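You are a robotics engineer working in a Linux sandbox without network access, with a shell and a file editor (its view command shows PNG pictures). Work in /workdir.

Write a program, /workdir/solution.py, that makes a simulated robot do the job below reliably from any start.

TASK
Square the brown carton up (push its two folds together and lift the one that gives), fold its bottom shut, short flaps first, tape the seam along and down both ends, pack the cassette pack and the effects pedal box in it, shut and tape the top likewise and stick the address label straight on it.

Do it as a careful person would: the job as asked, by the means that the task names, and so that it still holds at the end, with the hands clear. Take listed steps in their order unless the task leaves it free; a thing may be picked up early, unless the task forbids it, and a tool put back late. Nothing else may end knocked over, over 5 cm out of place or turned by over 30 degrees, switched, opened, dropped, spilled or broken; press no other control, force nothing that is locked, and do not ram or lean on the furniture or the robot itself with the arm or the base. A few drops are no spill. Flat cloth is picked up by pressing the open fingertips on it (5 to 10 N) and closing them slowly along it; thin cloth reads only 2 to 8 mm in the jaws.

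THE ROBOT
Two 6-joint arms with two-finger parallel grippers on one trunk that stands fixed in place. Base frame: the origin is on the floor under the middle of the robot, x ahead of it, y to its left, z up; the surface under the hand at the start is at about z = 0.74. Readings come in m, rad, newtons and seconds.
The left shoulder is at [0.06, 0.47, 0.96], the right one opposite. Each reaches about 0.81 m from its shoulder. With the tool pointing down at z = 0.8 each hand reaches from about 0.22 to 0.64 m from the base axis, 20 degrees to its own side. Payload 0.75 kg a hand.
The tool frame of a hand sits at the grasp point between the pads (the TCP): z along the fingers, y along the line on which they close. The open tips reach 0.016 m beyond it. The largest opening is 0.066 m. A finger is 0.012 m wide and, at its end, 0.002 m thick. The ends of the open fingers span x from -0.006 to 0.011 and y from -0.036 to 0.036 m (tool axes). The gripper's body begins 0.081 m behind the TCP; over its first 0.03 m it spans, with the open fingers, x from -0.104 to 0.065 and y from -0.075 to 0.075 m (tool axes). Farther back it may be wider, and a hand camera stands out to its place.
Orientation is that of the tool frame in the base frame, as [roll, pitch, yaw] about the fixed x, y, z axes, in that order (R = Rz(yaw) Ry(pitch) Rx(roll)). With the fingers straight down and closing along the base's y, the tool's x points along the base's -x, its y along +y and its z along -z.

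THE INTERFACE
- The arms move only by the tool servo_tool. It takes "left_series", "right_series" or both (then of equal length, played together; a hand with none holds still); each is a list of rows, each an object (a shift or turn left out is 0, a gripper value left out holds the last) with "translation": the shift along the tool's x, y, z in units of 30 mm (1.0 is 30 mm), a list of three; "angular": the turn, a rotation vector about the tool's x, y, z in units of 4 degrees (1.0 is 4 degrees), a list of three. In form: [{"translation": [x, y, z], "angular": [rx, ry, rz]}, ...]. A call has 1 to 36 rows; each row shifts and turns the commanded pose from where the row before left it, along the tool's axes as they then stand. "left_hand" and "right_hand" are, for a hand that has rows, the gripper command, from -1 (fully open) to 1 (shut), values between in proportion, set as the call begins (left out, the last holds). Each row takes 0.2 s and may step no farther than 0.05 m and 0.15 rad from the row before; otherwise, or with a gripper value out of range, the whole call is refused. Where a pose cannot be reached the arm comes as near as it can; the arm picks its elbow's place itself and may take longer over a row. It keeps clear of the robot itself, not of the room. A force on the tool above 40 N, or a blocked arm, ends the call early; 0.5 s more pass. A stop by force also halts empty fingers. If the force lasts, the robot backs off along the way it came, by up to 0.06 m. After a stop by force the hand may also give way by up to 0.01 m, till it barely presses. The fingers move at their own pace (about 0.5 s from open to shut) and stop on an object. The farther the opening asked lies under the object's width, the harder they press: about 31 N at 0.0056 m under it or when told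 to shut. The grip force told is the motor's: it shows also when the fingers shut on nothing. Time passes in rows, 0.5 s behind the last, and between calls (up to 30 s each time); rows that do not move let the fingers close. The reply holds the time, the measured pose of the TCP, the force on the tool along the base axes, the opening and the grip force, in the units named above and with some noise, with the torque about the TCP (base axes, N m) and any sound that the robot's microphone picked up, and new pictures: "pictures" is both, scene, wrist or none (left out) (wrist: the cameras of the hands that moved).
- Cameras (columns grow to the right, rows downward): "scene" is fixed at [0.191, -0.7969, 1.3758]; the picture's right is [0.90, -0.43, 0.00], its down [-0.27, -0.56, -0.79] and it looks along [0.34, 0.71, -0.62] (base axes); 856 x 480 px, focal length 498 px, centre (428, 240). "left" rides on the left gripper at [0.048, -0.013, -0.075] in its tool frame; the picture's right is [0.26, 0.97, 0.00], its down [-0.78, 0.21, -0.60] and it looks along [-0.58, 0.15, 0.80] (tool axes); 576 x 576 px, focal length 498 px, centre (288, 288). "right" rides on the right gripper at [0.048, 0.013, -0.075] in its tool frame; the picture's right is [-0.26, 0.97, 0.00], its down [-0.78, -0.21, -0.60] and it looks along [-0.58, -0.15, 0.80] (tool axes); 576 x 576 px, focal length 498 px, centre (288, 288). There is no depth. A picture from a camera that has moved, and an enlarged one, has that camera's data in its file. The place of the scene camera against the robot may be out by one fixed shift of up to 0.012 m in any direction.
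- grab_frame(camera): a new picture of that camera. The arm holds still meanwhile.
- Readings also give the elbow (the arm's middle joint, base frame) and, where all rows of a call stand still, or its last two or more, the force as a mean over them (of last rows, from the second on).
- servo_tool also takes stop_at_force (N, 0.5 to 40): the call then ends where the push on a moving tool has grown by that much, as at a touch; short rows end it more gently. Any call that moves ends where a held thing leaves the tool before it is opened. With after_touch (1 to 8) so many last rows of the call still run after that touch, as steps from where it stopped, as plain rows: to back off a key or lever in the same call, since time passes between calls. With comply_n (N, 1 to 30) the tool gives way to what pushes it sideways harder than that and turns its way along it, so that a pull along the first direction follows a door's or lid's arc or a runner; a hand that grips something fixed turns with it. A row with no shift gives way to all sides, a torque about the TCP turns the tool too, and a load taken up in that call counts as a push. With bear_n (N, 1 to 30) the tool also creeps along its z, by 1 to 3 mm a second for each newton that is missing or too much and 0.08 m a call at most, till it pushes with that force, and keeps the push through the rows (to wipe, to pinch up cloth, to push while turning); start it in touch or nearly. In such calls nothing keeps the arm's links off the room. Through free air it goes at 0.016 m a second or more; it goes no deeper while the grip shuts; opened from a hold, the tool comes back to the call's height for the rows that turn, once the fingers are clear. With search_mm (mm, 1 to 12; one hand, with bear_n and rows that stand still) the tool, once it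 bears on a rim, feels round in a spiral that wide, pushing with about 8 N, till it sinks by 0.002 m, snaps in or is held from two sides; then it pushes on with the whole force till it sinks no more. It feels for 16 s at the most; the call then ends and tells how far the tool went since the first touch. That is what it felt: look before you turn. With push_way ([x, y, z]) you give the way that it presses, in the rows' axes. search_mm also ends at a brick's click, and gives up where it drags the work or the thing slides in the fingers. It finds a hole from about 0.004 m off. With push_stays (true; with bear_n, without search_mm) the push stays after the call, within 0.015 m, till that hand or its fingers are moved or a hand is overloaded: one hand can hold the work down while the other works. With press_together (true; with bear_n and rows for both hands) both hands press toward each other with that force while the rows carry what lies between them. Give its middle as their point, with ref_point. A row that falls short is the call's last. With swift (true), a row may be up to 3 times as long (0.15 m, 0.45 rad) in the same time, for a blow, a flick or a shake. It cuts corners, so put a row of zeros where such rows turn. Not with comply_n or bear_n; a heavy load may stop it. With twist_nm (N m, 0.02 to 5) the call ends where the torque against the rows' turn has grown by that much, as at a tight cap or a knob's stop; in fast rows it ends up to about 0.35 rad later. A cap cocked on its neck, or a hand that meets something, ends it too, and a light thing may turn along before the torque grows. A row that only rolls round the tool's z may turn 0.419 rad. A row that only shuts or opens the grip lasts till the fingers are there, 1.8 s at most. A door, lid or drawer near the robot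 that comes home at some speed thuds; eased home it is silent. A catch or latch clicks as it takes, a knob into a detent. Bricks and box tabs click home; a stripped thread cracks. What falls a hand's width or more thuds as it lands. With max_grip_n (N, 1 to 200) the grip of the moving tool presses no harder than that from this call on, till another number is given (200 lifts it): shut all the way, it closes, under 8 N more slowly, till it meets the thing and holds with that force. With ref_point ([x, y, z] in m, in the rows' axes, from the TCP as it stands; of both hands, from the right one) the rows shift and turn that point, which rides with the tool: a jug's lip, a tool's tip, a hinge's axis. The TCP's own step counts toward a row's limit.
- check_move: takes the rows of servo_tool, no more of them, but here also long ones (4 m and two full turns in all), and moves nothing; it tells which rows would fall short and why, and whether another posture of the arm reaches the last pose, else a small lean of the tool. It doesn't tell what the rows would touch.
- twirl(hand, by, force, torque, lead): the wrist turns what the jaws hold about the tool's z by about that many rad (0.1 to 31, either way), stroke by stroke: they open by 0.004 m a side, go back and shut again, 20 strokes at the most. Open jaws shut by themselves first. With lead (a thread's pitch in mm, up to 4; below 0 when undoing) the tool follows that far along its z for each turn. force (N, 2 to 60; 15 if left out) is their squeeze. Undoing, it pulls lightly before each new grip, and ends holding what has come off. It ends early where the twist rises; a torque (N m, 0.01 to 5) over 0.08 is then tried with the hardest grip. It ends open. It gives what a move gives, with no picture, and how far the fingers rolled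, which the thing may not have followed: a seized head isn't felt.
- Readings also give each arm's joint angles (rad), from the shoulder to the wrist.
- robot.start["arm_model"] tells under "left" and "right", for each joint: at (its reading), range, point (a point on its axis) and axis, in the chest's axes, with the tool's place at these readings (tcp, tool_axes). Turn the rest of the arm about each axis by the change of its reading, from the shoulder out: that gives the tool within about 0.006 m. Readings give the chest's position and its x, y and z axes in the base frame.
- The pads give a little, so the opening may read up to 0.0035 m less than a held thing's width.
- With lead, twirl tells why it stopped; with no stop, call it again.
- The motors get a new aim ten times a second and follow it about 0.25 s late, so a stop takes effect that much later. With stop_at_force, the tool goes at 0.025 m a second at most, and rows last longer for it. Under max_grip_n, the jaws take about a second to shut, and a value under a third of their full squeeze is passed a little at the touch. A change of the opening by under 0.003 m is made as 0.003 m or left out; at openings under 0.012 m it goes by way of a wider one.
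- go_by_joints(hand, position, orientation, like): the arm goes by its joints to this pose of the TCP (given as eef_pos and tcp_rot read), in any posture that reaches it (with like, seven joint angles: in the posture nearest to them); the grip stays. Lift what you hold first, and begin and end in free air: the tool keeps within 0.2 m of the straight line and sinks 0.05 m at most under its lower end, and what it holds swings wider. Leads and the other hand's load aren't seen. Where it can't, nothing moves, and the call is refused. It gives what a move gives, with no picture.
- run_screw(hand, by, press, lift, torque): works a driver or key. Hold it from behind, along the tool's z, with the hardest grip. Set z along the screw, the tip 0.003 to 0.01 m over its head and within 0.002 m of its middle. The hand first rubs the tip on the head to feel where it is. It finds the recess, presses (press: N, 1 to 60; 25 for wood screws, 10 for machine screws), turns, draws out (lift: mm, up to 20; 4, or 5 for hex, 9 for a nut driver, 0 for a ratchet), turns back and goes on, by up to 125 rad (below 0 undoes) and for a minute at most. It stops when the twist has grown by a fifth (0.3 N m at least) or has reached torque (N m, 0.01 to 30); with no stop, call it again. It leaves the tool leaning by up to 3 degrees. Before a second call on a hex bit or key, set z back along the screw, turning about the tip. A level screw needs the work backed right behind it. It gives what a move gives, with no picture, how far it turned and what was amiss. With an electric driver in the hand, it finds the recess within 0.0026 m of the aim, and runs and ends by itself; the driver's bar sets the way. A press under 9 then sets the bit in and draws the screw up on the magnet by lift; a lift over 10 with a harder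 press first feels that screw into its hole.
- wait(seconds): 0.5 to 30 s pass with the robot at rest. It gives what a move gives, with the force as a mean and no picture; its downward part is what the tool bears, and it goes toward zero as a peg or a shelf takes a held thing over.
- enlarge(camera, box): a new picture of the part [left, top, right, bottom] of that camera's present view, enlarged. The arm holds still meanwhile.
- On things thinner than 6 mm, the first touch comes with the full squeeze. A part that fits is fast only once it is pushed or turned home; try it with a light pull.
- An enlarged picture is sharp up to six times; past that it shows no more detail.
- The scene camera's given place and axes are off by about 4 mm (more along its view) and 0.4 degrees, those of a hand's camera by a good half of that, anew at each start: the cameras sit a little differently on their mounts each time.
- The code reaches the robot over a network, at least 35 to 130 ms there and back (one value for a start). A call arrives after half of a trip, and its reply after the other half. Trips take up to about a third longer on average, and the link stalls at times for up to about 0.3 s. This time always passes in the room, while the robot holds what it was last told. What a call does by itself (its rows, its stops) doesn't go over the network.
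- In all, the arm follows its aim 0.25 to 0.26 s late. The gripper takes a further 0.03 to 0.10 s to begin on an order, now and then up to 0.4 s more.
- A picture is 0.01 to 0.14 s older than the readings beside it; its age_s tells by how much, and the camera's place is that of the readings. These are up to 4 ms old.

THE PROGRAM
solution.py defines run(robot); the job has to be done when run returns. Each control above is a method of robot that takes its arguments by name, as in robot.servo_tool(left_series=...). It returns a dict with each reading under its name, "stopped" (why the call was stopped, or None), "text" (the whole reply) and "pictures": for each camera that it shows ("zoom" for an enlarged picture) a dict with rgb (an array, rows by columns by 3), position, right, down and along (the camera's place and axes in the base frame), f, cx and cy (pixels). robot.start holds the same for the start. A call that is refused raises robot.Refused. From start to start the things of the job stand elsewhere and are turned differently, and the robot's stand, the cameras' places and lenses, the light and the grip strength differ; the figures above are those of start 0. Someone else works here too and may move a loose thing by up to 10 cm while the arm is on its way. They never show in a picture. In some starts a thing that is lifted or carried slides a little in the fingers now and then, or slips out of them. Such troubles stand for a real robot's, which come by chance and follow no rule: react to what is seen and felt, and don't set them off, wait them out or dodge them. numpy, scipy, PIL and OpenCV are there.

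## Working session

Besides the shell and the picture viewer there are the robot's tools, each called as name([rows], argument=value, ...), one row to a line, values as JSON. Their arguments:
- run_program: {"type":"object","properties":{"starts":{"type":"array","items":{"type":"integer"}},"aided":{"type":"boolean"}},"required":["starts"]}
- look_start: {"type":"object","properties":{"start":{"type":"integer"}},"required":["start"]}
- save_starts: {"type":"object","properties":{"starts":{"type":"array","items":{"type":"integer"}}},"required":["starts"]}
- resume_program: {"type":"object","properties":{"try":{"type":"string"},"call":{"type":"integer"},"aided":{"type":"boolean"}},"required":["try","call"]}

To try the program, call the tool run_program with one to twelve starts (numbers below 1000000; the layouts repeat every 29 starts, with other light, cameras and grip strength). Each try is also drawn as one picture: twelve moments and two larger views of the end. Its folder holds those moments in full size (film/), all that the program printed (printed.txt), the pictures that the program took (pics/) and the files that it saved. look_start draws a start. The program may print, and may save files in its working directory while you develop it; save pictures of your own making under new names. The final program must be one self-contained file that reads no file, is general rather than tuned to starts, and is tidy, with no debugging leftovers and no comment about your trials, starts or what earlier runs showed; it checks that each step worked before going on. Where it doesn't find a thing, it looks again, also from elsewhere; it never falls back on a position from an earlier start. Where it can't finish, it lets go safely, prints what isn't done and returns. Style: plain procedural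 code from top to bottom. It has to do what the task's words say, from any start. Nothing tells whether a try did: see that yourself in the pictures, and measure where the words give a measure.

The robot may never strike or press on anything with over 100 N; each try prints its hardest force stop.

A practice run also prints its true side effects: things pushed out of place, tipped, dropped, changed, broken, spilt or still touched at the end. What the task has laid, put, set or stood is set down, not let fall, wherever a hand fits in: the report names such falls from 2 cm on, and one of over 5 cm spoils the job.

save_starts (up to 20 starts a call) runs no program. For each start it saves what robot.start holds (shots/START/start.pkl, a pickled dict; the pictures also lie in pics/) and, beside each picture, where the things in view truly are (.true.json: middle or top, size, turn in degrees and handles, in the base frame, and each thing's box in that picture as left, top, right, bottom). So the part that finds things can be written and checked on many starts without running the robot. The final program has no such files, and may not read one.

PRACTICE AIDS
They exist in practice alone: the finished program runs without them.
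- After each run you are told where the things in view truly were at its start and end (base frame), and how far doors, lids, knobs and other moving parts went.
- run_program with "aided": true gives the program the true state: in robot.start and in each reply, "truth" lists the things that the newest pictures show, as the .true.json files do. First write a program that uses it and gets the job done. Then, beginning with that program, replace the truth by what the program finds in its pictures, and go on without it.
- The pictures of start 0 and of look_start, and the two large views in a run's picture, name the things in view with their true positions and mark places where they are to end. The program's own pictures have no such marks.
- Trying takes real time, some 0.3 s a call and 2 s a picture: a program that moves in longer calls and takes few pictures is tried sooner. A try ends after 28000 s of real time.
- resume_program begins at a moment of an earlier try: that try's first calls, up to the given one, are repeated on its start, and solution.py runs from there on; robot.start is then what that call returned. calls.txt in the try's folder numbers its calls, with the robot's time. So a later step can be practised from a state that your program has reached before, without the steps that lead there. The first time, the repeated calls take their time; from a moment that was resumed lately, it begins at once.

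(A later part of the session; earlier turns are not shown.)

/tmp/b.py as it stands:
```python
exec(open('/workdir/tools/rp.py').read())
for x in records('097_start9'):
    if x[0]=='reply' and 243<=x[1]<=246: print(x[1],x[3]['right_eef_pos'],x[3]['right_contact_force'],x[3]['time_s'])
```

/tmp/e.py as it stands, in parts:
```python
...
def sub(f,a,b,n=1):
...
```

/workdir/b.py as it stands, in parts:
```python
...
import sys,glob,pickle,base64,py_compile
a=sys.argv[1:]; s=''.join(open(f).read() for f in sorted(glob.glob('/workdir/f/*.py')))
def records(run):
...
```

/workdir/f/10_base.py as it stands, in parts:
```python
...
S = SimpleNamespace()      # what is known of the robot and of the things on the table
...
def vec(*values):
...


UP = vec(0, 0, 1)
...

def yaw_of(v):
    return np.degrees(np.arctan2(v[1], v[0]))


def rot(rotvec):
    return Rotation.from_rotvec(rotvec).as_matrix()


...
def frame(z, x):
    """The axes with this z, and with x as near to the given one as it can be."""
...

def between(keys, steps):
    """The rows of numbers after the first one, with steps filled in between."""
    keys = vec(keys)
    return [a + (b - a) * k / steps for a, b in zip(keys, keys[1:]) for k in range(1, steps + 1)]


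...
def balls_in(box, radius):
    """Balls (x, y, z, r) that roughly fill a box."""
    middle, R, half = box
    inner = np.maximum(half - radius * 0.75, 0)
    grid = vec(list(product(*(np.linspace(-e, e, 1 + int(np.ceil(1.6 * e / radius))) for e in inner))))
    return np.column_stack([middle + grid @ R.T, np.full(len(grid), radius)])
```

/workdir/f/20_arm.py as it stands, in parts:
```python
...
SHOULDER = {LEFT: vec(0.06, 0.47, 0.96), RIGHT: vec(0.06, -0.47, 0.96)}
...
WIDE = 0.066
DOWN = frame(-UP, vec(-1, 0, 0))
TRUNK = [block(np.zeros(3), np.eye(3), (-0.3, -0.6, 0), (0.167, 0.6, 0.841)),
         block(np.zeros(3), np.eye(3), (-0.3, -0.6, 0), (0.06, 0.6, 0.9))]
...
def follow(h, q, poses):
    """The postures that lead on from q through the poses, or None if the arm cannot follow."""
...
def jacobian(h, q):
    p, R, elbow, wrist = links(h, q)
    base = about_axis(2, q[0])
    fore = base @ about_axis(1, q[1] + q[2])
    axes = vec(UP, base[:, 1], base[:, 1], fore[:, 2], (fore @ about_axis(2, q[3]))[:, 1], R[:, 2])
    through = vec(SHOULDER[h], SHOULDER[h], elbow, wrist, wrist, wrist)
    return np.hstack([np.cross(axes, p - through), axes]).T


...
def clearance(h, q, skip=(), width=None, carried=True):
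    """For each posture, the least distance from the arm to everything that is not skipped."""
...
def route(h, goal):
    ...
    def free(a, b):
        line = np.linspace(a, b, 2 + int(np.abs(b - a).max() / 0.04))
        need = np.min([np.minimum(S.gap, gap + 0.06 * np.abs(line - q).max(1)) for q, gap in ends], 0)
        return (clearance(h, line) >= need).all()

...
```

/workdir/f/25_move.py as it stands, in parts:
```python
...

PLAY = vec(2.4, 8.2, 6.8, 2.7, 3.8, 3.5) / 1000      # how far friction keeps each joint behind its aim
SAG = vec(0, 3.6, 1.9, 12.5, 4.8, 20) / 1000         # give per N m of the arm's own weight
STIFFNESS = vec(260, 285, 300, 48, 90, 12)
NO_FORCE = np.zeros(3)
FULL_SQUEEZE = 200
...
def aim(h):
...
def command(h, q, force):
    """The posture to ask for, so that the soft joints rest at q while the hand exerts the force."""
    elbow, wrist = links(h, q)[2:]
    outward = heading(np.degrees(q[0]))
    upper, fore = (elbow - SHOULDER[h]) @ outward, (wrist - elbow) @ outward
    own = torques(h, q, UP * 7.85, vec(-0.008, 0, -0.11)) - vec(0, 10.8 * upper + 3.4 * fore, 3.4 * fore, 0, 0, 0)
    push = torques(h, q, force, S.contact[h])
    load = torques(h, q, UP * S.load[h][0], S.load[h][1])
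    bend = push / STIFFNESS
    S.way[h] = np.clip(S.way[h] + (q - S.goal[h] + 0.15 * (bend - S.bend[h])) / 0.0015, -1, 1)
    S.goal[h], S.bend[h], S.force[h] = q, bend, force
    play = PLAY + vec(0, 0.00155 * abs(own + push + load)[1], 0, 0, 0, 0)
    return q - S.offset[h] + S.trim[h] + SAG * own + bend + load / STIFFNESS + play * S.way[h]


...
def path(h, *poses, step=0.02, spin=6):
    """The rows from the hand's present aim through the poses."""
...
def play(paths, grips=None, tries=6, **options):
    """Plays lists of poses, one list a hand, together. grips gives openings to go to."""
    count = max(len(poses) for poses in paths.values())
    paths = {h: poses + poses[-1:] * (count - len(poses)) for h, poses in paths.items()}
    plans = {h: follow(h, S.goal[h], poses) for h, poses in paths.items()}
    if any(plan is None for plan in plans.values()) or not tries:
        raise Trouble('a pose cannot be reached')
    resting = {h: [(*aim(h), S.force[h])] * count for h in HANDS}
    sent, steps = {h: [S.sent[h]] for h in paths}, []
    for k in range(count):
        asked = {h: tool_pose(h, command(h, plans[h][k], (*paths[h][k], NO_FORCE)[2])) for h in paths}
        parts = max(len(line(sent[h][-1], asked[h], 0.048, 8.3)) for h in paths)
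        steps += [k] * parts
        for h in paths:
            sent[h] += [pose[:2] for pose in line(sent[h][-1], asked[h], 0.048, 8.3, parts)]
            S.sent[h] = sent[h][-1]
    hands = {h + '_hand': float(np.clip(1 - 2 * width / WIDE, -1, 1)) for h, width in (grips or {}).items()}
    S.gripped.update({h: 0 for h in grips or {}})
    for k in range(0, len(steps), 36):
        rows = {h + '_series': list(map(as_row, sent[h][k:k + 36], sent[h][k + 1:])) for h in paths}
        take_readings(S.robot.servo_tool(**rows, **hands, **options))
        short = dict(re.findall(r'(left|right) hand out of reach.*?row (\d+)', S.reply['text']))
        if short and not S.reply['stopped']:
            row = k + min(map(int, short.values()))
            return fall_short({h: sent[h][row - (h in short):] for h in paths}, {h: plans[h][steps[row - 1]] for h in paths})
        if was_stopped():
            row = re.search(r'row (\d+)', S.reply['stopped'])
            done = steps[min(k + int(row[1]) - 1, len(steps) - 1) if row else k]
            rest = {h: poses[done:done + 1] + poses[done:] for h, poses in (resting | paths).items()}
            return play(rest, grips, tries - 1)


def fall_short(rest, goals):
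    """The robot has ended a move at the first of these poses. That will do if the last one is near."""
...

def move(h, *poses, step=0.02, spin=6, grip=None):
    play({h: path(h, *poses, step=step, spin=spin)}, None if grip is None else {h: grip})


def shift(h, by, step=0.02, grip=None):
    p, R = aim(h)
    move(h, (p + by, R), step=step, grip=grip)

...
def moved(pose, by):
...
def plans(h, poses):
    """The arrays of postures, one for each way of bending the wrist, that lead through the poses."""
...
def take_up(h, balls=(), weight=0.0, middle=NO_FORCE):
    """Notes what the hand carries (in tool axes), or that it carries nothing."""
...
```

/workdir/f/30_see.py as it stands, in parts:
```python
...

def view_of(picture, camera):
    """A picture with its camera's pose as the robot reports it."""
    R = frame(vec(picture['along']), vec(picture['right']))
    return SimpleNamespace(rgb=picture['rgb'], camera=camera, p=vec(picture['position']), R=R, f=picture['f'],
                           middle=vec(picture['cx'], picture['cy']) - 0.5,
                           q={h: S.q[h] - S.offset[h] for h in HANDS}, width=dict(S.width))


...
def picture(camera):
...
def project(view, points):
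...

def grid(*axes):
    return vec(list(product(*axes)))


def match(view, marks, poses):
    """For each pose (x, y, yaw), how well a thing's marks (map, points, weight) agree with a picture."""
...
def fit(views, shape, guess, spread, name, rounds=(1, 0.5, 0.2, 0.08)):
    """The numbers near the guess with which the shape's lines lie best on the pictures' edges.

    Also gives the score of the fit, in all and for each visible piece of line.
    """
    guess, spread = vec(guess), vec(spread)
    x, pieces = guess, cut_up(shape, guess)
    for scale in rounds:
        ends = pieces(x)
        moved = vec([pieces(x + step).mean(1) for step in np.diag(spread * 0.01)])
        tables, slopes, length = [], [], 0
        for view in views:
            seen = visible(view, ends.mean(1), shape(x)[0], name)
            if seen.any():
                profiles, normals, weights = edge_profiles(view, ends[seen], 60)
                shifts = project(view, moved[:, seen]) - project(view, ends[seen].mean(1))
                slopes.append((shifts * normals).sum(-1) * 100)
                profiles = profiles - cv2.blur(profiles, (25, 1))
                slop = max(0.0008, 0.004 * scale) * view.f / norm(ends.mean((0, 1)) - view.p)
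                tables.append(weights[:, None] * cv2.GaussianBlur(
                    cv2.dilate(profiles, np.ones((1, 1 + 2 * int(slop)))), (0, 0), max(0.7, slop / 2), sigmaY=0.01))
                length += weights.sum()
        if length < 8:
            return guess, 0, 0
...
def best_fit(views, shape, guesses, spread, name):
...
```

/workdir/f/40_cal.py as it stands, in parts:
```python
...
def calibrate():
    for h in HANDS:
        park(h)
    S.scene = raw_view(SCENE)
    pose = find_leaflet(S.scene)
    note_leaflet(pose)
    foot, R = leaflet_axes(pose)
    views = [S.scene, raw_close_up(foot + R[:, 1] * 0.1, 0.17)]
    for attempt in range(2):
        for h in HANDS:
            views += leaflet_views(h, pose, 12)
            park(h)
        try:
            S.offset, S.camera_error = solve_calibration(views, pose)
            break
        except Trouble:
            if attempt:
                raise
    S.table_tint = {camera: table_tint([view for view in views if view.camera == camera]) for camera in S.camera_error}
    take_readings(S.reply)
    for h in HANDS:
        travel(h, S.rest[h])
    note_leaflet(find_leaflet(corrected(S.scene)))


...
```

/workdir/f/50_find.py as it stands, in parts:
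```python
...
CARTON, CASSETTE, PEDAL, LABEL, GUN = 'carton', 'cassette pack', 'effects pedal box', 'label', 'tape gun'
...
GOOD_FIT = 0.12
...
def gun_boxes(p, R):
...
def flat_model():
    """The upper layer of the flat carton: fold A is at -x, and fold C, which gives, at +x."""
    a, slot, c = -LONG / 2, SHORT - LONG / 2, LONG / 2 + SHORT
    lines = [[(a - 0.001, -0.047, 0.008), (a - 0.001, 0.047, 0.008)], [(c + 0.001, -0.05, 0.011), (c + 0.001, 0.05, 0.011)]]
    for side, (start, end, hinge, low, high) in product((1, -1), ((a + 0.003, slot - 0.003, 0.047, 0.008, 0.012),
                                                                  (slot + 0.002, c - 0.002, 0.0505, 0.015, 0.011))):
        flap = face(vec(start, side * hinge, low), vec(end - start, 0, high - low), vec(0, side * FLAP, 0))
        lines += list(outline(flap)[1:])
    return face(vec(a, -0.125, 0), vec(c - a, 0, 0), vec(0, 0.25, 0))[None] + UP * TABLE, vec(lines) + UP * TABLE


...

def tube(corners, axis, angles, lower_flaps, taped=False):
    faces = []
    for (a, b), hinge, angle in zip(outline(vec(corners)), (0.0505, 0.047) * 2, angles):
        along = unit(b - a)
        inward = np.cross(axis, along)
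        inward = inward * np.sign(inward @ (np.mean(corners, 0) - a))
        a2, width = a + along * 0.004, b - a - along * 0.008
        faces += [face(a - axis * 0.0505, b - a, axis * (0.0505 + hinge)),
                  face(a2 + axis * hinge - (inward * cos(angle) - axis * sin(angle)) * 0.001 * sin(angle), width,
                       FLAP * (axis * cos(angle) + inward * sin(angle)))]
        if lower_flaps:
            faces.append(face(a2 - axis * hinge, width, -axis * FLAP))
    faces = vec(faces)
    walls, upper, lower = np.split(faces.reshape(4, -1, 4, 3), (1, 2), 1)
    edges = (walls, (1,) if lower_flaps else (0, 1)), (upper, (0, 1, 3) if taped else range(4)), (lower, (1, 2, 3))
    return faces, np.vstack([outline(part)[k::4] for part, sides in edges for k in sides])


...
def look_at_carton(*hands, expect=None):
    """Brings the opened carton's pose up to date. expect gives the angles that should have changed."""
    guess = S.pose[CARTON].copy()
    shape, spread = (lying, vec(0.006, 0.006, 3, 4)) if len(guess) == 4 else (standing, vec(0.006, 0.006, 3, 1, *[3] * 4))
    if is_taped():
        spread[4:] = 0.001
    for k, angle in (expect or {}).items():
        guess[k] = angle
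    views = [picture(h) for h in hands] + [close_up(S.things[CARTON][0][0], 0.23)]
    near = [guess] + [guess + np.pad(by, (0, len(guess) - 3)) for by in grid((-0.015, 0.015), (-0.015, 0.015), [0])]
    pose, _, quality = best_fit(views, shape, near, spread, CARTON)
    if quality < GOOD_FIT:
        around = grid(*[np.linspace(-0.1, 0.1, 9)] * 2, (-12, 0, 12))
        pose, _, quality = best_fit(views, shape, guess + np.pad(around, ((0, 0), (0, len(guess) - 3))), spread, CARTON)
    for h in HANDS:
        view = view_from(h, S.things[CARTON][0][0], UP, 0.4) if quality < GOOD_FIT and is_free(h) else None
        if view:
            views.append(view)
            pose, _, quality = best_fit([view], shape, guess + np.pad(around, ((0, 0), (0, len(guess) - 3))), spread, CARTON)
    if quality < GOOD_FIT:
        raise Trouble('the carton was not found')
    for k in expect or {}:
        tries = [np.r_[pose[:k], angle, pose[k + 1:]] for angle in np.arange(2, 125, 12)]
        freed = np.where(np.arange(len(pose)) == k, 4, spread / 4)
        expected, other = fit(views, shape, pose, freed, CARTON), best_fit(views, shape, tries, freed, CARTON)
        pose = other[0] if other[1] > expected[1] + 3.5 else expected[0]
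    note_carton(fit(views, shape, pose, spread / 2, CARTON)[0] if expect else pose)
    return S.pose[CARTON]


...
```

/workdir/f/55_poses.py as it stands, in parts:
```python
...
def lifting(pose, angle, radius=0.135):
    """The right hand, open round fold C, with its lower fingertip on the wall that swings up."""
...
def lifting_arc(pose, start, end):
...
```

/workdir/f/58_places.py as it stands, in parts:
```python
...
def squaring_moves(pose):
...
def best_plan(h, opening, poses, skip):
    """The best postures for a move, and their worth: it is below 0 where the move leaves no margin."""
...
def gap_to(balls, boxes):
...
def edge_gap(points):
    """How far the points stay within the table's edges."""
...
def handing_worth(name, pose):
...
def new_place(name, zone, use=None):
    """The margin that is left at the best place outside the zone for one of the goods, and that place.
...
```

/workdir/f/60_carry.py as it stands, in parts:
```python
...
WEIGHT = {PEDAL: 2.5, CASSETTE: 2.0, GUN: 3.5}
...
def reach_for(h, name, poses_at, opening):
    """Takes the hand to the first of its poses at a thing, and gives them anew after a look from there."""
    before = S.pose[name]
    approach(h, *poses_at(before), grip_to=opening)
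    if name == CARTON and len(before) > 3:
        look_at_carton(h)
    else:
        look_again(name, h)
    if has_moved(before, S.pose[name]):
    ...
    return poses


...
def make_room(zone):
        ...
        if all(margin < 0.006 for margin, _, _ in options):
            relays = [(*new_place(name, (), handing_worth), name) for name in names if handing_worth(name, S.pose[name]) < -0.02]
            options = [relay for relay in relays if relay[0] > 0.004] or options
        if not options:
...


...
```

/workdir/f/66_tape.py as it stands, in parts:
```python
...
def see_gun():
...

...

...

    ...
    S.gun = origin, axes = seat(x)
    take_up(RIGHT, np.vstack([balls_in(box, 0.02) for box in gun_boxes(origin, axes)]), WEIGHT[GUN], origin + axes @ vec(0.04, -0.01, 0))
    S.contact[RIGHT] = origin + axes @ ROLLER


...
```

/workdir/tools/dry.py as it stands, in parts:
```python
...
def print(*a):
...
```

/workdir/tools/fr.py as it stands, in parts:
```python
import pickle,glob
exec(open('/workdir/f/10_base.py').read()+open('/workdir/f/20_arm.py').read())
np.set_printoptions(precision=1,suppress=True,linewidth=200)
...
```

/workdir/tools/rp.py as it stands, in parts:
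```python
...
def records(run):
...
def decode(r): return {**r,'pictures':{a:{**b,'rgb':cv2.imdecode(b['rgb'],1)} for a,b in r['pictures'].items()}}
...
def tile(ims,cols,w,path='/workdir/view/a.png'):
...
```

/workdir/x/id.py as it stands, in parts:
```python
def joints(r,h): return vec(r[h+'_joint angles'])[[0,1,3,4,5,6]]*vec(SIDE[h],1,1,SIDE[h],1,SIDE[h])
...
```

```bash
cd /workdir; grep "  label \[" runs/1[12][0-9]_*/log.txt | sed 's/runs\///; s/log.txt//' ; ls runs/126_start47
```

```text
111_start30/:[843]        label [ -0.303 -34.468  -0.216]
111_start78/:[742]        label [ -3.233 -34.16    0.145]
113_start29/:[760]        label [  0.507 -36.403   1.759]
113_start34/:[749]        label [  1.841 -34.189   0.198]
119_start31/:[870]        label [ -7.361 -39.726   0.158]
119_start32/:[807]        label [ -1.357 -32.615   0.554]
119_start36/:[761]        label [  1.612 -35.742   0.915]
120_start33/:[798]        label [  0.178 -38.924  -0.779]
120_start35/:[777]        label [ -3.145 -54.126   0.852]
120_start37/:[756]        label [ -1.156 -33.864   0.127]
120_start39/:[800]        label [ -1.31  -34.223  -0.034]
120_start41/:[785]        label [  1.12  -33.189   0.175]
123_start43/:[822]        label [  4.128 -39.413   0.589]
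123_start44/:[777]        label [  0.55  -33.261  -0.106]
123_start46/:[812]        label [  3.296 -34.361  -1.   ]
126_start47/:[768]        label [  1.693 -36.892  -0.297]
126_start50/:[780]        label [  1.603 -26.602   0.951]
126_start51/:[767]        label [  0.253 -53.125   0.557]
126_start52/:[829]        label [  1.577 -34.471  -0.129]
126_start53/:[1078]        label [ -1.634 -33.635  -0.795]
127_start53/:[970]        label [ -3.328 -30.918   0.496]
127_start54/:[793]        label [  0.631 -30.118   0.938]
127_start55/:[806]        label [ -1.993 -37.954  -0.611]
127_start56/:[823]        label [ -0.871 -34.947   0.437]
127_start57/:[849]        label [  0.842 -37.327  -0.626]
127_start67/:[819]        label [ -3.927 -35.465  -0.112]
calls.txt
film
film.png
log.txt
pics
printed.txt
rec.pkl
solution.py
verbose.txt
```

```bash
cd /workdir; tail -12 runs/126_start51/log.txt; tail -8 runs/120_start35/log.txt; python3 - <<'E'
exec(open('/workdir/tools/rp.py').read())
ims=[]
for run in ('126_start51','120_start35'):
    recs=records(run); pics=[x for x in recs if x[0]=='reply' and x[3]['pictures']]
    for x in pics[-2:]:
        r=decode(x[3]); ims.append(list(r['pictures'].values())[0]['rgb'])
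    T={t['name']:t for t in pics[-1][3]['truth']}
    print(run,{k:(v.get('centre'),v.get('yaw'),v.get('tilt')) for k,v in T.items() if 'centre' in v})
tile(ims,2,700)
E
```

```text
[711]       carton [ 0.448 -0.171] [132.   1.  90.  90.  90.  90.] q0.19 err [4. 5.] 0 z0.792 tilt90 lwNone fNone lNone bNone rNone
[720]        tape [1. 1. 1.]
[720] > label_carton
[720]  > take_label
[721]       see label [   0.52     0.072 -165.842] err [2.  4.3 0.2] q0.63
[721]       skew -45.0
[727]       see label [   0.52     0.072 -165.162] err [2.2 4.4 0.8] q0.60
[735]       carton [ 0.449 -0.171] [133.   0.  90.  90.  90.  90.] q0.16 err [4. 5.] 1 z0.792 tilt90 lw89 f90 l90 b90 r99
[736]  > stick_label
[766]       carton [ 0.465 -0.158] [132.   1.  90.  90.  90.  90.] q0.16 err [20. 20.] 0 z0.792 tilt90 lwNone fNone lNone bNone rNone
[767]        label [  0.253 -53.125   0.557]
[767] END cpu 131
[731]       see label [   0.572    0.147 -179.199] err [2.1 7.  0.8] q0.66
[731]       skew 0.0
[736]       see label [   0.571    0.147 -179.39 ] err [1.4 6.9 0.6] q0.56
[744]       carton [ 0.448 -0.151] [126.   1.  90.  90.  90.  90.] q0.17 err [6. 5.] 1 z0.792 tilt90 lw89 f90 l90 b90 r100
[745]  > stick_label
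[776]       carton [ 0.464 -0.137] [126.   1.  90.  90.  90.  90.] q0.18 err [23. 16.] 1 z0.792 tilt90 lwNone fNone lNone bNone rNone
[777]        label [ -3.145 -54.126   0.852]
[777] END cpu 160
126_start51 {'brown carton': ([0.388, -0.229, 0.792], 132.0, 90), 'cassette pack': ([0.459, -0.165, 0.778], -140.0, 0), 'effects pedal box': ([0.496, -0.208, 0.771], -140.0, 0), 'address label': ([0.422, -0.197, 0.845], -138.0, 0), 'red tape gun': ([0.505, -0.537, 0.769], 4.0, 0)}
120_start35 {'brown carton': ([0.379, -0.199, 0.792], 125.0, 90), 'cassette pack': ([0.455, -0.147, 0.778], -144.0, 0), 'effects pedal box': ([0.495, -0.194, 0.771], 33.0, 0), 'address label': ([0.416, -0.176, 0.845], -144.0, 0), 'red tape gun': ([0.489, -0.589, 0.769], 8.0, 0)}
```

View /workdir/view/a.png

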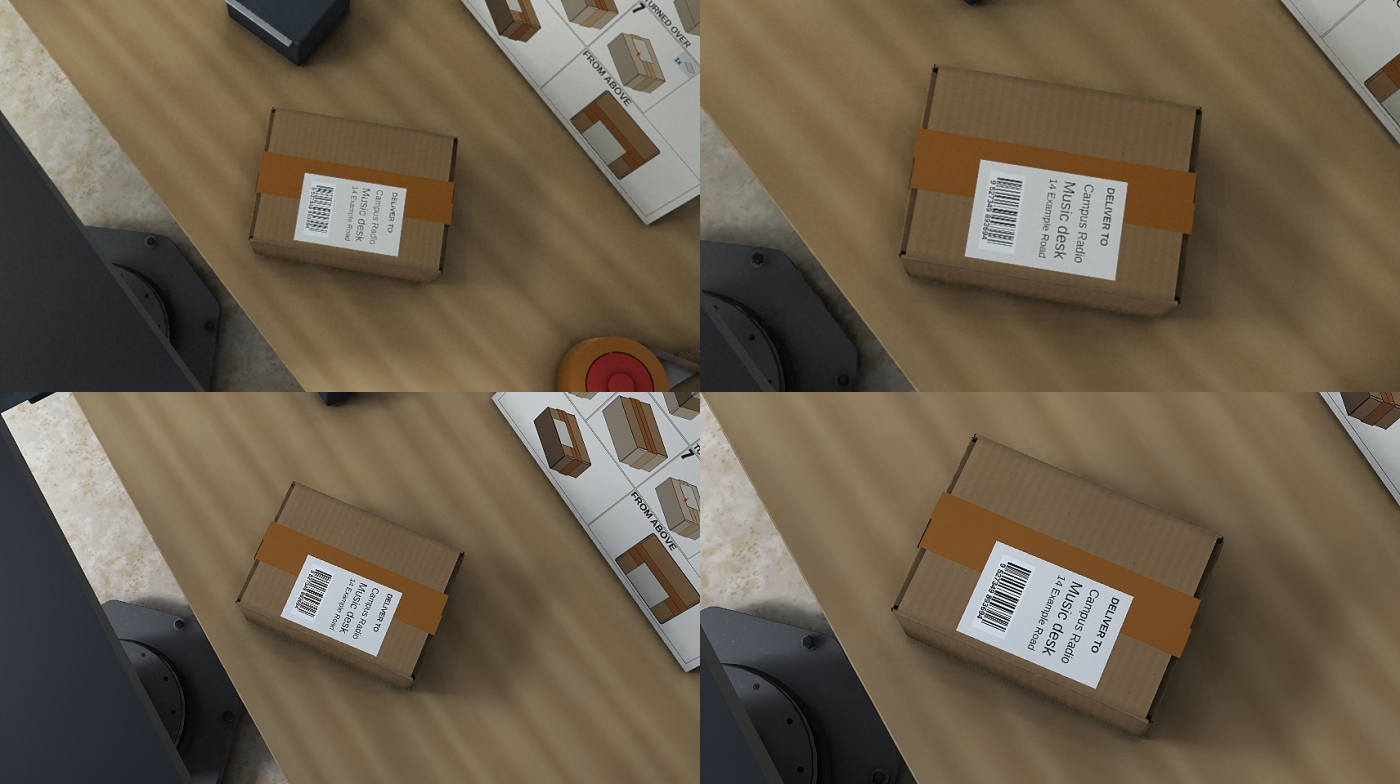

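```bash
cd /workdir; cat f/58_places.py; ./b.py final; python3 - <<'E'
import ast,re,collections
s=open('/workdir/solution.py').read(); t=ast.parse(s)
names=[]
for n in t.body:
    if isinstance(n,(ast.FunctionDef,ast.ClassDef)): names.append(n.name)
    elif isinstance(n,ast.Assign):
        for x in ast.walk(n):
            if isinstance(x,ast.Name) and isinstance(x.ctx,ast.Store): names.append(x.id)
    elif isinstance(n,(ast.Import,ast.ImportFrom)): names+=[a.asname or a.name for a in n.names]
loads=collections.Counter(x.id for x in ast.walk(t) if isinstance(x,ast.Name) and isinstance(x.ctx,ast.Load))
print('unused',[n for n in names if not loads[n]]); print('dups',[n for n,c in collections.Counter(names).items() if c>1])
G=set(names)
for f in ast.walk(t):
    if isinstance(f,ast.FunctionDef):
        st={x.id for x in ast.walk(f) if isinstance(x,ast.Name) and isinstance(x.ctx,ast.Store)}|{a.arg for a in f.args.args}
        ld={x.id for x in ast.walk(f) if isinstance(x,ast.Name) and isinstance(x.ctx,ast.Load)}
        u=[n for n in st-ld if n!='_']; sh=[n for n in st&G]
        if u or sh: print(f.name,'unused',u,'shadows',sh)
for i,l in enumerate(s.split('\n'),1):
    if len(l)>120: print(i,len(l),l.strip()[:60])
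E
```

```text
# ---------------------------------------------------------------- choosing places
# A move is (hand, opening, poses).

LOOSE = (CARTON, *GOODS)
TO_TAPING = vec(0, -0.022, 1)      # the carton is taped this far from its site: the gun is too heavy for a stretched arm


def drooping_gun():
    """How the gun sits in the hand when its heavy head has sunk between the fingers."""
    (p, R), (p2, R2) = gun_grip(np.zeros(3)), axes_of(np.zeros(3), GUN_HEIGHT)
    R = turn(R[:, 1], 15) @ R
    return R.T @ (p2 - p), R.T @ R2


def squaring_moves(pose):
    return [(LEFT, 0, [pinning(pose, -0.016, 0.035), pinning(pose, -0.016, 0), pinning(pose, 0.01, 0.003)]),
            (RIGHT, WIDE, [moved(lifting(pose, 0, 0.17), UP * 0.05), lifting(pose, 0, 0.17), *lifting_arc(pose, 0, 145)]),
            (RIGHT, WIDE, raising(vec(*pose[:3], 90), S.site))]


def working_moves(site):
    """What the hands do with the carton when it stands at the site."""
    def suppose(pose, rim):
        S.c, S.d, S.f = at_height(pose, rim), heading(pose[2]), heading(pose[2] - 90)

    moves = [(h, WIDE * (h == LEFT), flip_poses(h, flip_keys(site + TO_TAPING, site))) for h in HANDS]
    for rim in (BOTTOM_UP, UPRIGHT):
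        suppose(site, rim)
        moves += [(RIGHT, 0.033, [astride(wall, z) for z in (0.11, 0.05, -0.007)]) for wall in (NEAR, END_B)]
        moves += [(RIGHT, WIDE, loading_way(name)) for name in GOODS if rim == UPRIGHT]
        moves += [(LEFT, WIDE, [creasing(*key) for key in CREASE])]
        suppose(site + TO_TAPING, rim)
        moves += [(LEFT, 0.04, [pinching(flap, -0.05, 0.075, 0), *swinging(flap, 0, SWING)]) for flap in FLAP_SIDE]
        moves += [(RIGHT, 0, [poking(*key) for key in POKE]), (LEFT, WIDE, [holding(0.1, 0.09), holding(0.06, 0)]),
                  (LEFT, 0, [steadying(0.05, 0.04), steadying(0, 0)]), (RIGHT, 0.03, tape_way())]
    moves += [(LEFT, 0.01, [laying(*key, 0) for key in LAY]), (RIGHT, 0.04, [dabbing(-0.05, 0.04), dabbing(0.05, 0)])]
    if len(S.pose[CARTON]) > 4:
        note_carton(S.pose[CARTON])
    return moves


def best_plan(h, opening, poses, skip):
    """The best postures for a move, and their worth: it is below 0 where the move leaves no margin."""
    def plan_worth(plan):
        return min(ease(h, plan) - 0.1, 10 * (clearance(h, plan, (*skip, 'arm', 'table'), opening).min() - 0.008),
                   5 * (0.598 - norm(links(h, plan)[3] - SHOULDER[h]).max()))
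    return max(((plan, plan_worth(plan)) for plan in plans(h, poses)), key=lambda found: found[1], default=(None, -1))


def worth(moves, skip=LOOSE):
    return min(best_plan(*move_, skip)[1] for move_ in moves)


def swept(moves):
    """The balls near the table that the arms fill in these moves."""
    balls = []
    for h, opening, poses in moves:
        plan = best_plan(h, opening, poses, LOOSE)[0]
        if plan is not None:
            centres, radii = arm_balls(h, plan, opening)
            balls += list(np.column_stack([centres.reshape(-1, 3), np.tile(radii, len(plan))]))
    return vec([ball for ball in balls if ball[2] - ball[3] < TABLE + 0.1]).reshape(-1, 4)


def lying_balls(pose, angles):
    """Points all over the lying carton, as it is opened to these angles."""
    faces = np.vstack([lying(vec(*pose[:3], angle))[0] for angle in angles])
    shares = grid(*[np.linspace(0, 1, 6)] * 2)
    points = faces[:, :1] + shares @ (faces[:, [1, 3]] - faces[:, :1])
    return np.pad(points.reshape(-1, 3), ((0, 0), (0, 1)))


def sliding_balls(start, end):
    """Points all over the flat carton, as it is slid from one pose to another."""
    sheet = grid(np.linspace(-LONG / 2, LONG / 2 + SHORT, 13), np.linspace(-0.126, 0.126, 9), [TABLE + 0.008])
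    return np.pad(placed(sheet, sliding(start, end)[2:]).reshape(-1, 3), ((0, 0), (0, 1)))


def gap_to(balls, boxes):
    return min((box_distance(balls[:, :3], box) - balls[:, 3]).min() for box in boxes)


def fixed_boxes():
    return [box for name, boxes in S.things.items() if name not in LOOSE for box in boxes]


def edge_gap(points):
    """How far the points stay within the table's edges."""
    return min(points[:, 0].min() - S.near_edge, S.left_edge - points[:, 1].max())


def site_balls(site):
    return np.vstack([balls_in(block(*axes_of(pose), (-END, -0.1, 0), (END, 0.1, 0.1)), 0.02)
                      for pose in (site[:3], site[:3] + TO_TAPING)])


def work_zone(moves=()):
    """The balls near the table that the standing carton and the arms fill in their work, and in these moves."""
    return np.vstack([swept([*moves, *working_moves(S.site), gun_taking(best_gun_grip())]), site_balls(S.site)])


def choose_site():
    """The place at which both hands work best on the standing carton."""
    def site_worth(site):
        corners = placed(grid((-END, END), (-HALF_SHORT, HALF_SHORT), [0]), site)
        return min(worth(working_moves(site)), 10 * (edge_gap(corners) + 0.015),
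                   10 * (gap_to(site_balls(site), fixed_boxes()) - 0.01))

    S.gun = drooping_gun()
    S.site = max(grid((0.44, 0.445, 0.45), (-0.15, -0.158, -0.165), [130]), key=site_worth)


def squaring_room(pose):
    """The room for the left fingertips on the table, and for the walls as they are folded over."""
    return min(edge_gap(placed(vec([[0.025, -0.142, 0]]), pose)) - 0.003,
               gap_to(lying_balls(pose, (0, 100, 120, 138)), fixed_boxes()))


def best_pose(value, low, high, count):
    """Searches a range for the pose of the highest value. value(pose, best) may cut a hopeless case short."""
    best = (-np.inf, None)
    for k in range(count):
        near = 2 * k > count and best[1] is not None
        pose = best[1] + S.rng.normal(0, 1.5 - k / count, 3) * vec(0.01, 0.01, 4) if near else S.rng.uniform(low, high)
        best = max(best, (value(pose, best[0]), pose), key=lambda found: found[0])
    return best


def dragging_roll(start, end):
    """The best roll of the right hand for sliding the flat carton, after its worth."""
    return max((worth([(RIGHT, WIDE, dragging_way(start, end, roll, 0))]), roll) for roll in (0, 90, 180, 270))


def squaring_place():
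    """The pose at which to open the flat carton: its present one if that will do."""
    def margin(pose):
        return min(squaring_room(pose), worth(squaring_moves(pose)) / 10 + 0.004, 0.02)

    def value(pose, best):
        cost = norm(pose[:2] - start[:2]) / 50 + abs(wrap(pose[2] - start[2])) / 25000
        if min(squaring_room(pose), 0.02) - cost < best or not postures(LEFT, *pinning(pose, 0.01, 0)):
            return -np.inf
        found = gap_to(sliding_balls(start, pose), fixed_boxes()) + 0.005
        found = min(found, margin(pose)) if found - cost > best else found
        return (min(found, dragging_roll(start, pose)[0] / 10 + 0.015) if found - cost > best else found) - cost

    start = S.pose[CARTON]
    if margin(start) > 0.009:
        return start
    found, pose = best_pose(value, (0.41, -0.22, -128), (0.52, -0.05, -90), 500)
    return pose if found > margin(start) + 0.002 else start


def grips_on(name, pose, hands=HANDS):
    """The ways to take hold of one of the goods, best first: (worth, hand, turn, slant, cant)."""
    leans, found = [*product((0, 14, 28, 42, 55), [0]), *product((0, 28, 52), (5, -5, 9, -9, 14, -14))], []
    for (slant, cant), h, by in product(leans, hands, (0, 180)):
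        poses = [carrying(name, pose, z, by, slant, cant) for z in (0, 0.07)]
        if all(postures(h, *each) for each in poses):
            value = min(worth([(h, WIDE, poses)], [name]), 0.12) - slant / 1000 - abs(cant) / 250 - cant ** 2 / 1500
            found.append((value, h, by, slant, cant))
    return sorted((each for each in found if each[0] > -0.2), reverse=True)


def carrying_way(name, end, grips):
    """The best way to move one of the goods: (worth, hand, the hand's pose at the thing, its poses on the way)."""
    best, start = (-1,), S.pose[name]
    for (value, h, by, slant, cant), by_then in product(grips, (0, 180)):
        pose_at = partial(carrying, name, by=by, slant=slant, cant=cant)
        poses = [pose_at(start, 0), pose_at(start, 0.07),
                 *(carrying(name, end, z + shallower(cant), by_then, slant) for z in (0.07, 0))]
        cost = abs(wrap(end[2] + by_then - start[2] - by)) / 5000 + (grips[0][0] - value) / 2 + max(-value, 0) / 2
        if 0.12 - cost > best[0] and all(postures(h, *pose) for pose in poses[2:]):
            value = min(0.12, worth([(h, WIDE, poses[2:])], [name]), worth([(h, WIDE, poses)], S.things) + 0.06)
            if value > -0.04 and value - cost > best[0]:
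                best = value - cost, h, pose_at, poses
    return best


def room_at(name, pose, zone):
    """How far one of the goods would stay from the zone (balls), the other things and the table's edges."""
    box = boxes_of(name, pose)[0]
    corners = faces_of(box).reshape(-1, 3)
    others = [other for key, boxes in S.things.items() if key != name for other in boxes]
    return min(gap_to(zone, [box]) if len(zone) else 1, gap_to(balls_in(box, 0.012), others) - 0.01, edge_gap(corners) + 0.01)


def loading_worth(name, pose):
    poses = [loading_grip(name, pose), loading_grip(name, pose, LOAD_LIFT)]
    value = worth([(RIGHT, WIDE, poses)], [name])
    return min(value, worth([(RIGHT, WIDE, poses + loading_way(name))])) if value > -1 else value


def handing_worth(name, pose):
    return max((value for value, *_ in grips_on(name, pose, [RIGHT])), default=-1)


def new_place(name, zone, use=None):
    """The margin that is left at the best place outside the zone for one of the goods, and that place.

    use(name, pose) gives the worth of a place for what the right hand is to do next.
    """
    def value(pose, best):
        cost = 0.02 * norm(pose[:2] - S.pose[name][:2])
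        margin = 0.02 if use else 0.03
        for limit in (lambda: room_at(name, pose, zone),
                      lambda: use(name, pose) / 10 + 0.008 if use else 1,
                      lambda: carrying_way(name, pose, grips)[0] / 8 + 0.018):
            if margin - cost > best:
                margin = min(margin, limit())
        return margin - cost

    grips = grips_on(name, S.pose[name])
    if not grips:
        raise Trouble(f'the {name} is out of reach')
    low = -0.75 if any(h == RIGHT for _, h, *_ in grips) else -0.05
    return best_pose(value, (S.near_edge, low, -90), (0.62, 0.2 if use else S.left_edge, 90), 1200)


def gun_taking(pose_at):
    return RIGHT, 0.05, [pose_at(S.pose[GUN], z) for z in (0.12, 0.03, 0)]


def best_gun_grip():
    """The variant of gun_grip that keeps the wrist farthest from its limits."""
    variants = [partial(gun_grip, back=back, cant=cant) for cant in (0, 3, -3, 6, -6) for back in (0, 0.8)]
    return max(variants, key=lambda pose_at: min(worth([gun_taking(pose_at)], [GUN, *GOODS]), 0.12))


def gun_return():
    """The right hand's pose for laying the gun down, and the gun's. It is turned a little if the wrist needs that."""
    def return_worth(option):
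        return min(worth([(RIGHT, 0.05, [moved(option[0], UP * 0.11), option[0]])], []), 0.1)

    poses = [S.pose[GUN] + vec(0, 0, by) for by in (0, 6, -6, 12, -12, 18)]
    return max(((with_gun(*axes_of(pose, GUN_HEIGHT))[:2], pose) for pose in poses), key=return_worth)


def label_way(pose, skew):
    return [*peeling(pose, skew), *(laying(*key, skew) for key in LAY)]


def label_skew():
    """The angle at which the left hand best takes the label and lays it on."""
    def skew_worth(skew):
        way = label_way(S.pose[LABEL], skew)
        peel, lay = worth([(LEFT, 0.03, way[:-len(LAY)])], [LABEL]), worth([(LEFT, 0, way[-len(LAY):])])
        return min(peel, lay, 0.12) + 0.15 * bool(plans(LEFT, way)) - abs(skew) / 1000
    return max(np.arange(-45, 46, 7.5), key=skew_worth)


unused ['yaw_of', 'DOWN', 'run']
dups []
rot unused [] shadows ['rotvec']
balls_in unused [] shadows ['grid']
jacobian unused [] shadows ['through']
route unused [] shadows ['line']
command unused [] shadows ['play']
play unused [] shadows ['plans']
shift unused [] shadows ['grip']
view_of unused [] shadows ['picture']
looking unused [] shadows ['roll']
fit unused [] shadows ['moved']
calibrate unused [] shadows ['attempt']
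tube unused [] shadows ['lower']
dragging unused [] shadows ['roll']
dragging_way unused [] shadows ['roll']
clamping unused [] shadows ['roll']
flip_keys unused [] shadows ['roll']
dragging_roll unused [] shadows ['roll']
free unused [] shadows ['line']
395 125 return fall_short({h: sent[h][row - (h in short):] for h in 
1053 124 lines = [[(a - 0.001, -0.047, 0.008), (a - 0.001, 0.047, 0.0
1325 122 shape, spread = (lying, vec(0.006, 0.006, 3, 4)) if len(gues
1340 125 pose, _, quality = best_fit([view], shape, guess + np.pad(ar
1631 121 TO_TAPING = vec(0, -0.022, 1)      # the carton is taped thi
1643 122 (RIGHT, WIDE, [moved(lifting(pose, 0, 0.17), UP * 0.05), lif
1811 126 return min(gap_to(zone, [box]) if len(zone) else 1, gap_to(b
1988 129 relays = [(*new_place(name, (), handing_worth), name) for na
2333 137 take_up(RIGHT, np.vstack([balls_in(box, 0.02) for box in gun
```

```bash
cd /workdir; grep -n "yaw_of\|DOWN" x/*.py tools/*.py | head -5; cat > /tmp/fix.py <<'E'
import re
exec(open('/workdir/tools/e.py').read())
sub('10_base.py','''def yaw_of(v):
    return np.degrees(np.arctan2(v[1], v[0]))


''','')
sub('10_base.py','''def rot(rotvec):
    return Rotation.from_rotvec(rotvec).as_matrix()''','''def rot(w):
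    return Rotation.from_rotvec(w).as_matrix()''')
sub('10_base.py','''    grid = vec(list(product(*(np.linspace(-e, e, 1 + int(np.ceil(1.6 * e / radius))) for e in inner))))
    return np.column_stack([middle + grid @ R.T, np.full(len(grid), radius)])''','''    centres = grid(*(np.linspace(-e, e, 1 + int(np.ceil(1.6 * e / radius))) for e in inner))
    return np.column_stack([middle + centres @ R.T, np.full(len(centres), radius)])''')
sub('30_see.py','''def grid(*axes):
    return vec(list(product(*axes)))


''','')
sub('10_base.py','''def between(keys, steps):''','''def grid(*axes):
    return vec(list(product(*axes)))


def between(keys, steps):''')
sub('20_arm.py','''DOWN = frame(-UP, vec(-1, 0, 0))
''','')
sub('20_arm.py','''    through = vec(SHOULDER[h], SHOULDER[h], elbow, wrist, wrist, wrist)
    return np.hstack([np.cross(axes, p - through), axes]).T''','''    pivots = vec(SHOULDER[h], SHOULDER[h], elbow, wrist, wrist, wrist)
    return np.hstack([np.cross(axes, p - pivots), axes]).T''')
sub('20_arm.py','''        line = np.linspace(a, b, 2 + int(np.abs(b - a).max() / 0.04))
        need = np.min([np.minimum(S.gap, gap + 0.06 * np.abs(line - q).max(1)) for q, gap in ends], 0)
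        return (clearance(h, line) >= need).all()''','''        steps = np.linspace(a, b, 2 + int(np.abs(b - a).max() / 0.04))
        need = np.min([np.minimum(S.gap, gap + 0.06 * np.abs(steps - q).max(1)) for q, gap in ends], 0)
        return (clearance(h, steps) >= need).all()''')
sub('25_move.py','''    play = PLAY + vec(0, 0.00155 * abs(own + push + load)[1], 0, 0, 0, 0)
    return q - S.offset[h] + S.trim[h] + SAG * own + bend + load / STIFFNESS + play * S.way[h]''','''    friction = FRICTION + vec(0, 0.00155 * abs(own + push + load)[1], 0, 0, 0, 0)
    return q - S.offset[h] + S.trim[h] + SAG * own + bend + load / STIFFNESS + friction * S.way[h]''')
sub('25_move.py','''PLAY = vec(2.4, 8.2, 6.8, 2.7, 3.8, 3.5) / 1000      # how far friction keeps each joint behind its aim
SAG = vec(0, 3.6, 1.9, 12.5, 4.8, 20) / 1000         # give per N m of the arm's own weight
STIFFNESS = vec(260, 285, 300, 48, 90, 12)
''','''FRICTION = vec(2.4, 8.2, 6.8, 2.7, 3.8, 3.5) / 1000      # how far friction keeps each joint behind its aim
SAG = vec(0, 3.6, 1.9, 12.5, 4.8, 20) / 1000             # give per N m of the arm's own weight
STIFFNESS = vec(260, 285, 300, 48, 90, 12)               # N m per radian
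''')
sub('25_move.py','''    plans = {h: follow(h, S.goal[h], poses) for h, poses in paths.items()}
    if any(plan is None for plan in plans.values()) or not tries:''','''    joints = {h: follow(h, S.goal[h], poses) for h, poses in paths.items()}
    if any(plan is None for plan in joints.values()) or not tries:''')
sub('25_move.py','command(h, plans[h][k],','command(h, joints[h][k],')
sub('25_move.py','''            return fall_short({h: sent[h][row - (h in short):] for h in paths}, {h: plans[h][steps[row - 1]] for h in paths})''',
'''            return fall_short({h: sent[h][row - (h in short):] for h in paths},
                              {h: joints[h][steps[row - 1]] for h in paths})''')
sub('25_move.py','''def move(h, *poses, step=0.02, spin=6, grip=None):
    play({h: path(h, *poses, step=step, spin=spin)}, None if grip is None else {h: grip})


def shift(h, by, step=0.02, grip=None):
    p, R = aim(h)
    move(h, (p + by, R), step=step, grip=grip)''','''def move(h, *poses, step=0.02, spin=6, grip_to=None):
    play({h: path(h, *poses, step=step, spin=spin)}, None if grip_to is None else {h: grip_to})


def shift(h, by, step=0.02):
    move(h, moved(aim(h), by), step=step)''')
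sub('30_see.py','''def view_of(picture, camera):
    """A picture with its camera's pose as the robot reports it."""
    R = frame(vec(picture['along']), vec(picture['right']))
    return SimpleNamespace(rgb=picture['rgb'], camera=camera, p=vec(picture['position']), R=R, f=picture['f'],
                           middle=vec(picture['cx'], picture['cy']) - 0.5,''','''def view_of(shot, camera):
    """A picture with its camera's pose as the robot reports it."""
    R = frame(vec(shot['along']), vec(shot['right']))
    return SimpleNamespace(rgb=shot['rgb'], camera=camera, p=vec(shot['position']), R=R, f=shot['f'],
                           middle=vec(shot['cx'], shot['cy']) - 0.5,''')
sub('30_see.py','        moved = vec([pieces(x + step)','        nudged = vec([pieces(x + step)')
sub('30_see.py','project(view, moved[:, seen])','project(view, nudged[:, seen])')
sub('40_cal.py','    for attempt in range(2):','    for last_round in (False, True):')
sub('40_cal.py','            if attempt:','            if last_round:')
sub('50_find.py','''    walls, upper, lower = np.split(faces.reshape(4, -1, 4, 3), (1, 2), 1)
    edges = (walls, (1,) if lower_flaps else (0, 1)), (upper, (0, 1, 3) if taped else range(4)), (lower, (1, 2, 3))''',
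'''    walls, above, below = np.split(faces.reshape(4, -1, 4, 3), (1, 2), 1)
    edges = (walls, (1,) if lower_flaps else (0, 1)), (above, (0, 1, 3) if taped else range(4)), (below, (1, 2, 3))''')
sub('50_find.py','''def tube(corners, axis, angles, lower_flaps, taped=False):
''','''def tube(corners, axis, angles, lower_flaps, taped=False):
    """The faces and lines of the four walls between these corners, and of their flaps."""
''')
sub('50_find.py','''    lines = [[(a - 0.001, -0.047, 0.008), (a - 0.001, 0.047, 0.008)], [(c + 0.001, -0.05, 0.011), (c + 0.001, 0.05, 0.011)]]''',
'''    lines = [[(a - 0.001, -0.047, 0.008), (a - 0.001, 0.047, 0.008)],
             [(c + 0.001, -0.05, 0.011), (c + 0.001, 0.05, 0.011)]]''')
sub('50_find.py','''    shape, spread = (lying, vec(0.006, 0.006, 3, 4)) if len(guess) == 4 else (standing, vec(0.006, 0.006, 3, 1, *[3] * 4))
''','''    shape, spread = lying, vec(0.006, 0.006, 3, 4)
    if len(guess) > 4:
        shape, spread = standing, vec(0.006, 0.006, 3, 1, 3, 3, 3, 3)
''')
sub('50_find.py','''    near = [guess] + [guess + np.pad(by, (0, len(guess) - 3)) for by in grid((-0.015, 0.015), (-0.015, 0.015), [0])]
    pose, _, quality = best_fit(views, shape, near, spread, CARTON)
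    if quality < GOOD_FIT:
        around = grid(*[np.linspace(-0.1, 0.1, 9)] * 2, (-12, 0, 12))
        pose, _, quality = best_fit(views, shape, guess + np.pad(around, ((0, 0), (0, len(guess) - 3))), spread, CARTON)
''','''    same = [[0]] * (len(guess) - 3)
    near = guess + grid((-0.015, 0.015), (-0.015, 0.015), [0], *same)
    around = guess + grid(np.linspace(-0.1, 0.1, 9), np.linspace(-0.1, 0.1, 9), (-12, 0, 12), *same)
    pose, _, quality = best_fit(views, shape, [guess, *near], spread, CARTON)
    if quality < GOOD_FIT:
        pose, _, quality = best_fit(views, shape, around, spread, CARTON)
''')
sub('50_find.py','''best_fit([view], shape, guess + np.pad(around, ((0, 0), (0, len(guess) - 3))), spread, CARTON)''','''best_fit([view], shape, around, spread, CARTON)''')
sub('58_places.py','''TO_TAPING = vec(0, -0.022, 1)      # the carton is taped this far from its site: the gun is too heavy for a stretched arm''',
'''TO_TAPING = vec(0, -0.022, 1)      # from the carton's site to where it is taped: a stretched arm cannot hold the gun''')
sub('58_places.py','''            (RIGHT, WIDE, [moved(lifting(pose, 0, 0.17), UP * 0.05), lifting(pose, 0, 0.17), *lifting_arc(pose, 0, 145)]),''',
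'''            (RIGHT, WIDE, [moved(beside, UP * 0.05), beside, *lifting_arc(pose, 0, 145)]),''')
sub('58_places.py','''def squaring_moves(pose):
''','''def squaring_moves(pose):
    beside = lifting(pose, 0, 0.17)
''')
sub('58_places.py','''    return min(gap_to(zone, [box]) if len(zone) else 1, gap_to(balls_in(box, 0.012), others) - 0.01, edge_gap(corners) + 0.01)''',
'''    return min(gap_to(zone, [box]) if len(zone) else 1, gap_to(balls_in(box, 0.012), others) - 0.01,
               edge_gap(corners) + 0.01)''')
sub('58_places.py','''    return min(best_plan(*move_, skip)[1] for move_ in moves)''','''    return min(best_plan(h, opening, poses, skip)[1] for h, opening, poses in moves)''')
sub('60_carry.py','''            relays = [(*new_place(name, (), handing_worth), name) for name in names if handing_worth(name, S.pose[name]) < -0.02]''',
'''            relays = [(*new_place(name, (), handing_worth), name) for name in names
                      if handing_worth(name, S.pose[name]) < -0.02]''')
sub('66_tape.py','''    take_up(RIGHT, np.vstack([balls_in(box, 0.02) for box in gun_boxes(origin, axes)]), WEIGHT[GUN], origin + axes @ vec(0.04, -0.01, 0))''',
'''    balls = np.vstack([balls_in(box, 0.02) for box in gun_boxes(origin, axes)])
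    take_up(RIGHT, balls, WEIGHT[GUN], origin + axes @ vec(0.04, -0.01, 0))''')
import glob
for f in glob.glob('/workdir/f/*.py'):
    s=open(f).read(); s=re.sub(r'\bgrip=','grip_to=',s)
    if f.endswith('66_tape.py'): s=re.sub(r'\broll\(','roll_gun(',s)
    open(f,'w').write(s)
E
python3 /tmp/fix.py; grep -n "shift(.*grip" f/*; grep -n -A1 "roll_gun" f/66_tape.py
```

```text
x/id.py:24:    park={h:postures(h,vec(0.3,-SIDE[h]*0.45,1.05),DOWN)[0] for h in HANDS}
26:def roll_gun(*keys, off=NO_FORCE, step=0.005):
27-    move(RIGHT, *(moved(taping(*key), off) for key in keys), step=step, spin=4)
--
48:    roll_gun((-0.17, 0.025, 80), (-0.15, -0.02, 110), (-0.135, -0.05, 125), step=0.01)
49-    settle(RIGHT)
--
57:    roll_gun((-at - 0.008, -0.055, 125))
58-    wall = feel(RIGHT, taping(-at, -0.055, 125), S.d * 5.5, 0.025)
--
60:    roll_gun((-at, -0.055, 125, push), (-at, -0.01, 125, push, 1), (-at, -0.01, 125),
61-         (-at - 0.003, 0.01, 115), (-END - 0.005, 0.022, 95), (-0.098, 0.02, 80), off=wall)
--
64:    roll_gun((-0.05, r, 74, 1, -7), (0.01, r, 70, 1, -7), off=wall + top)
65-
--
72:    roll_gun((0.06, r, 56, 1, -9), (0.098, r, 45, 1, -9), (0.098, r, 45), (0.105, 0.024, 42), (END + 0.024, 0.02, 38),
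73-         (at + 0.012, -0.012, 32), off=wall + top)
--
75:    roll_gun((at, -0.035, 28, -5.5, -1), (at, -0.055, 25, -5.5, -1), (at, -0.055, 28, -5), off=wall)
76-    S.heard = ''
77:    roll_gun((at, -0.055, 35, -4), (at, -0.055, 55, -4), off=wall)
78:    roll_gun((at, -0.055, 55), (at + 0.015, -0.06, 55), (at + 0.028, -0.065, 55), off=wall)
79-
--
82:    roll_gun(*TAPE_EXIT, step=0.02)
83-    if 'snap' not in S.heard:
```

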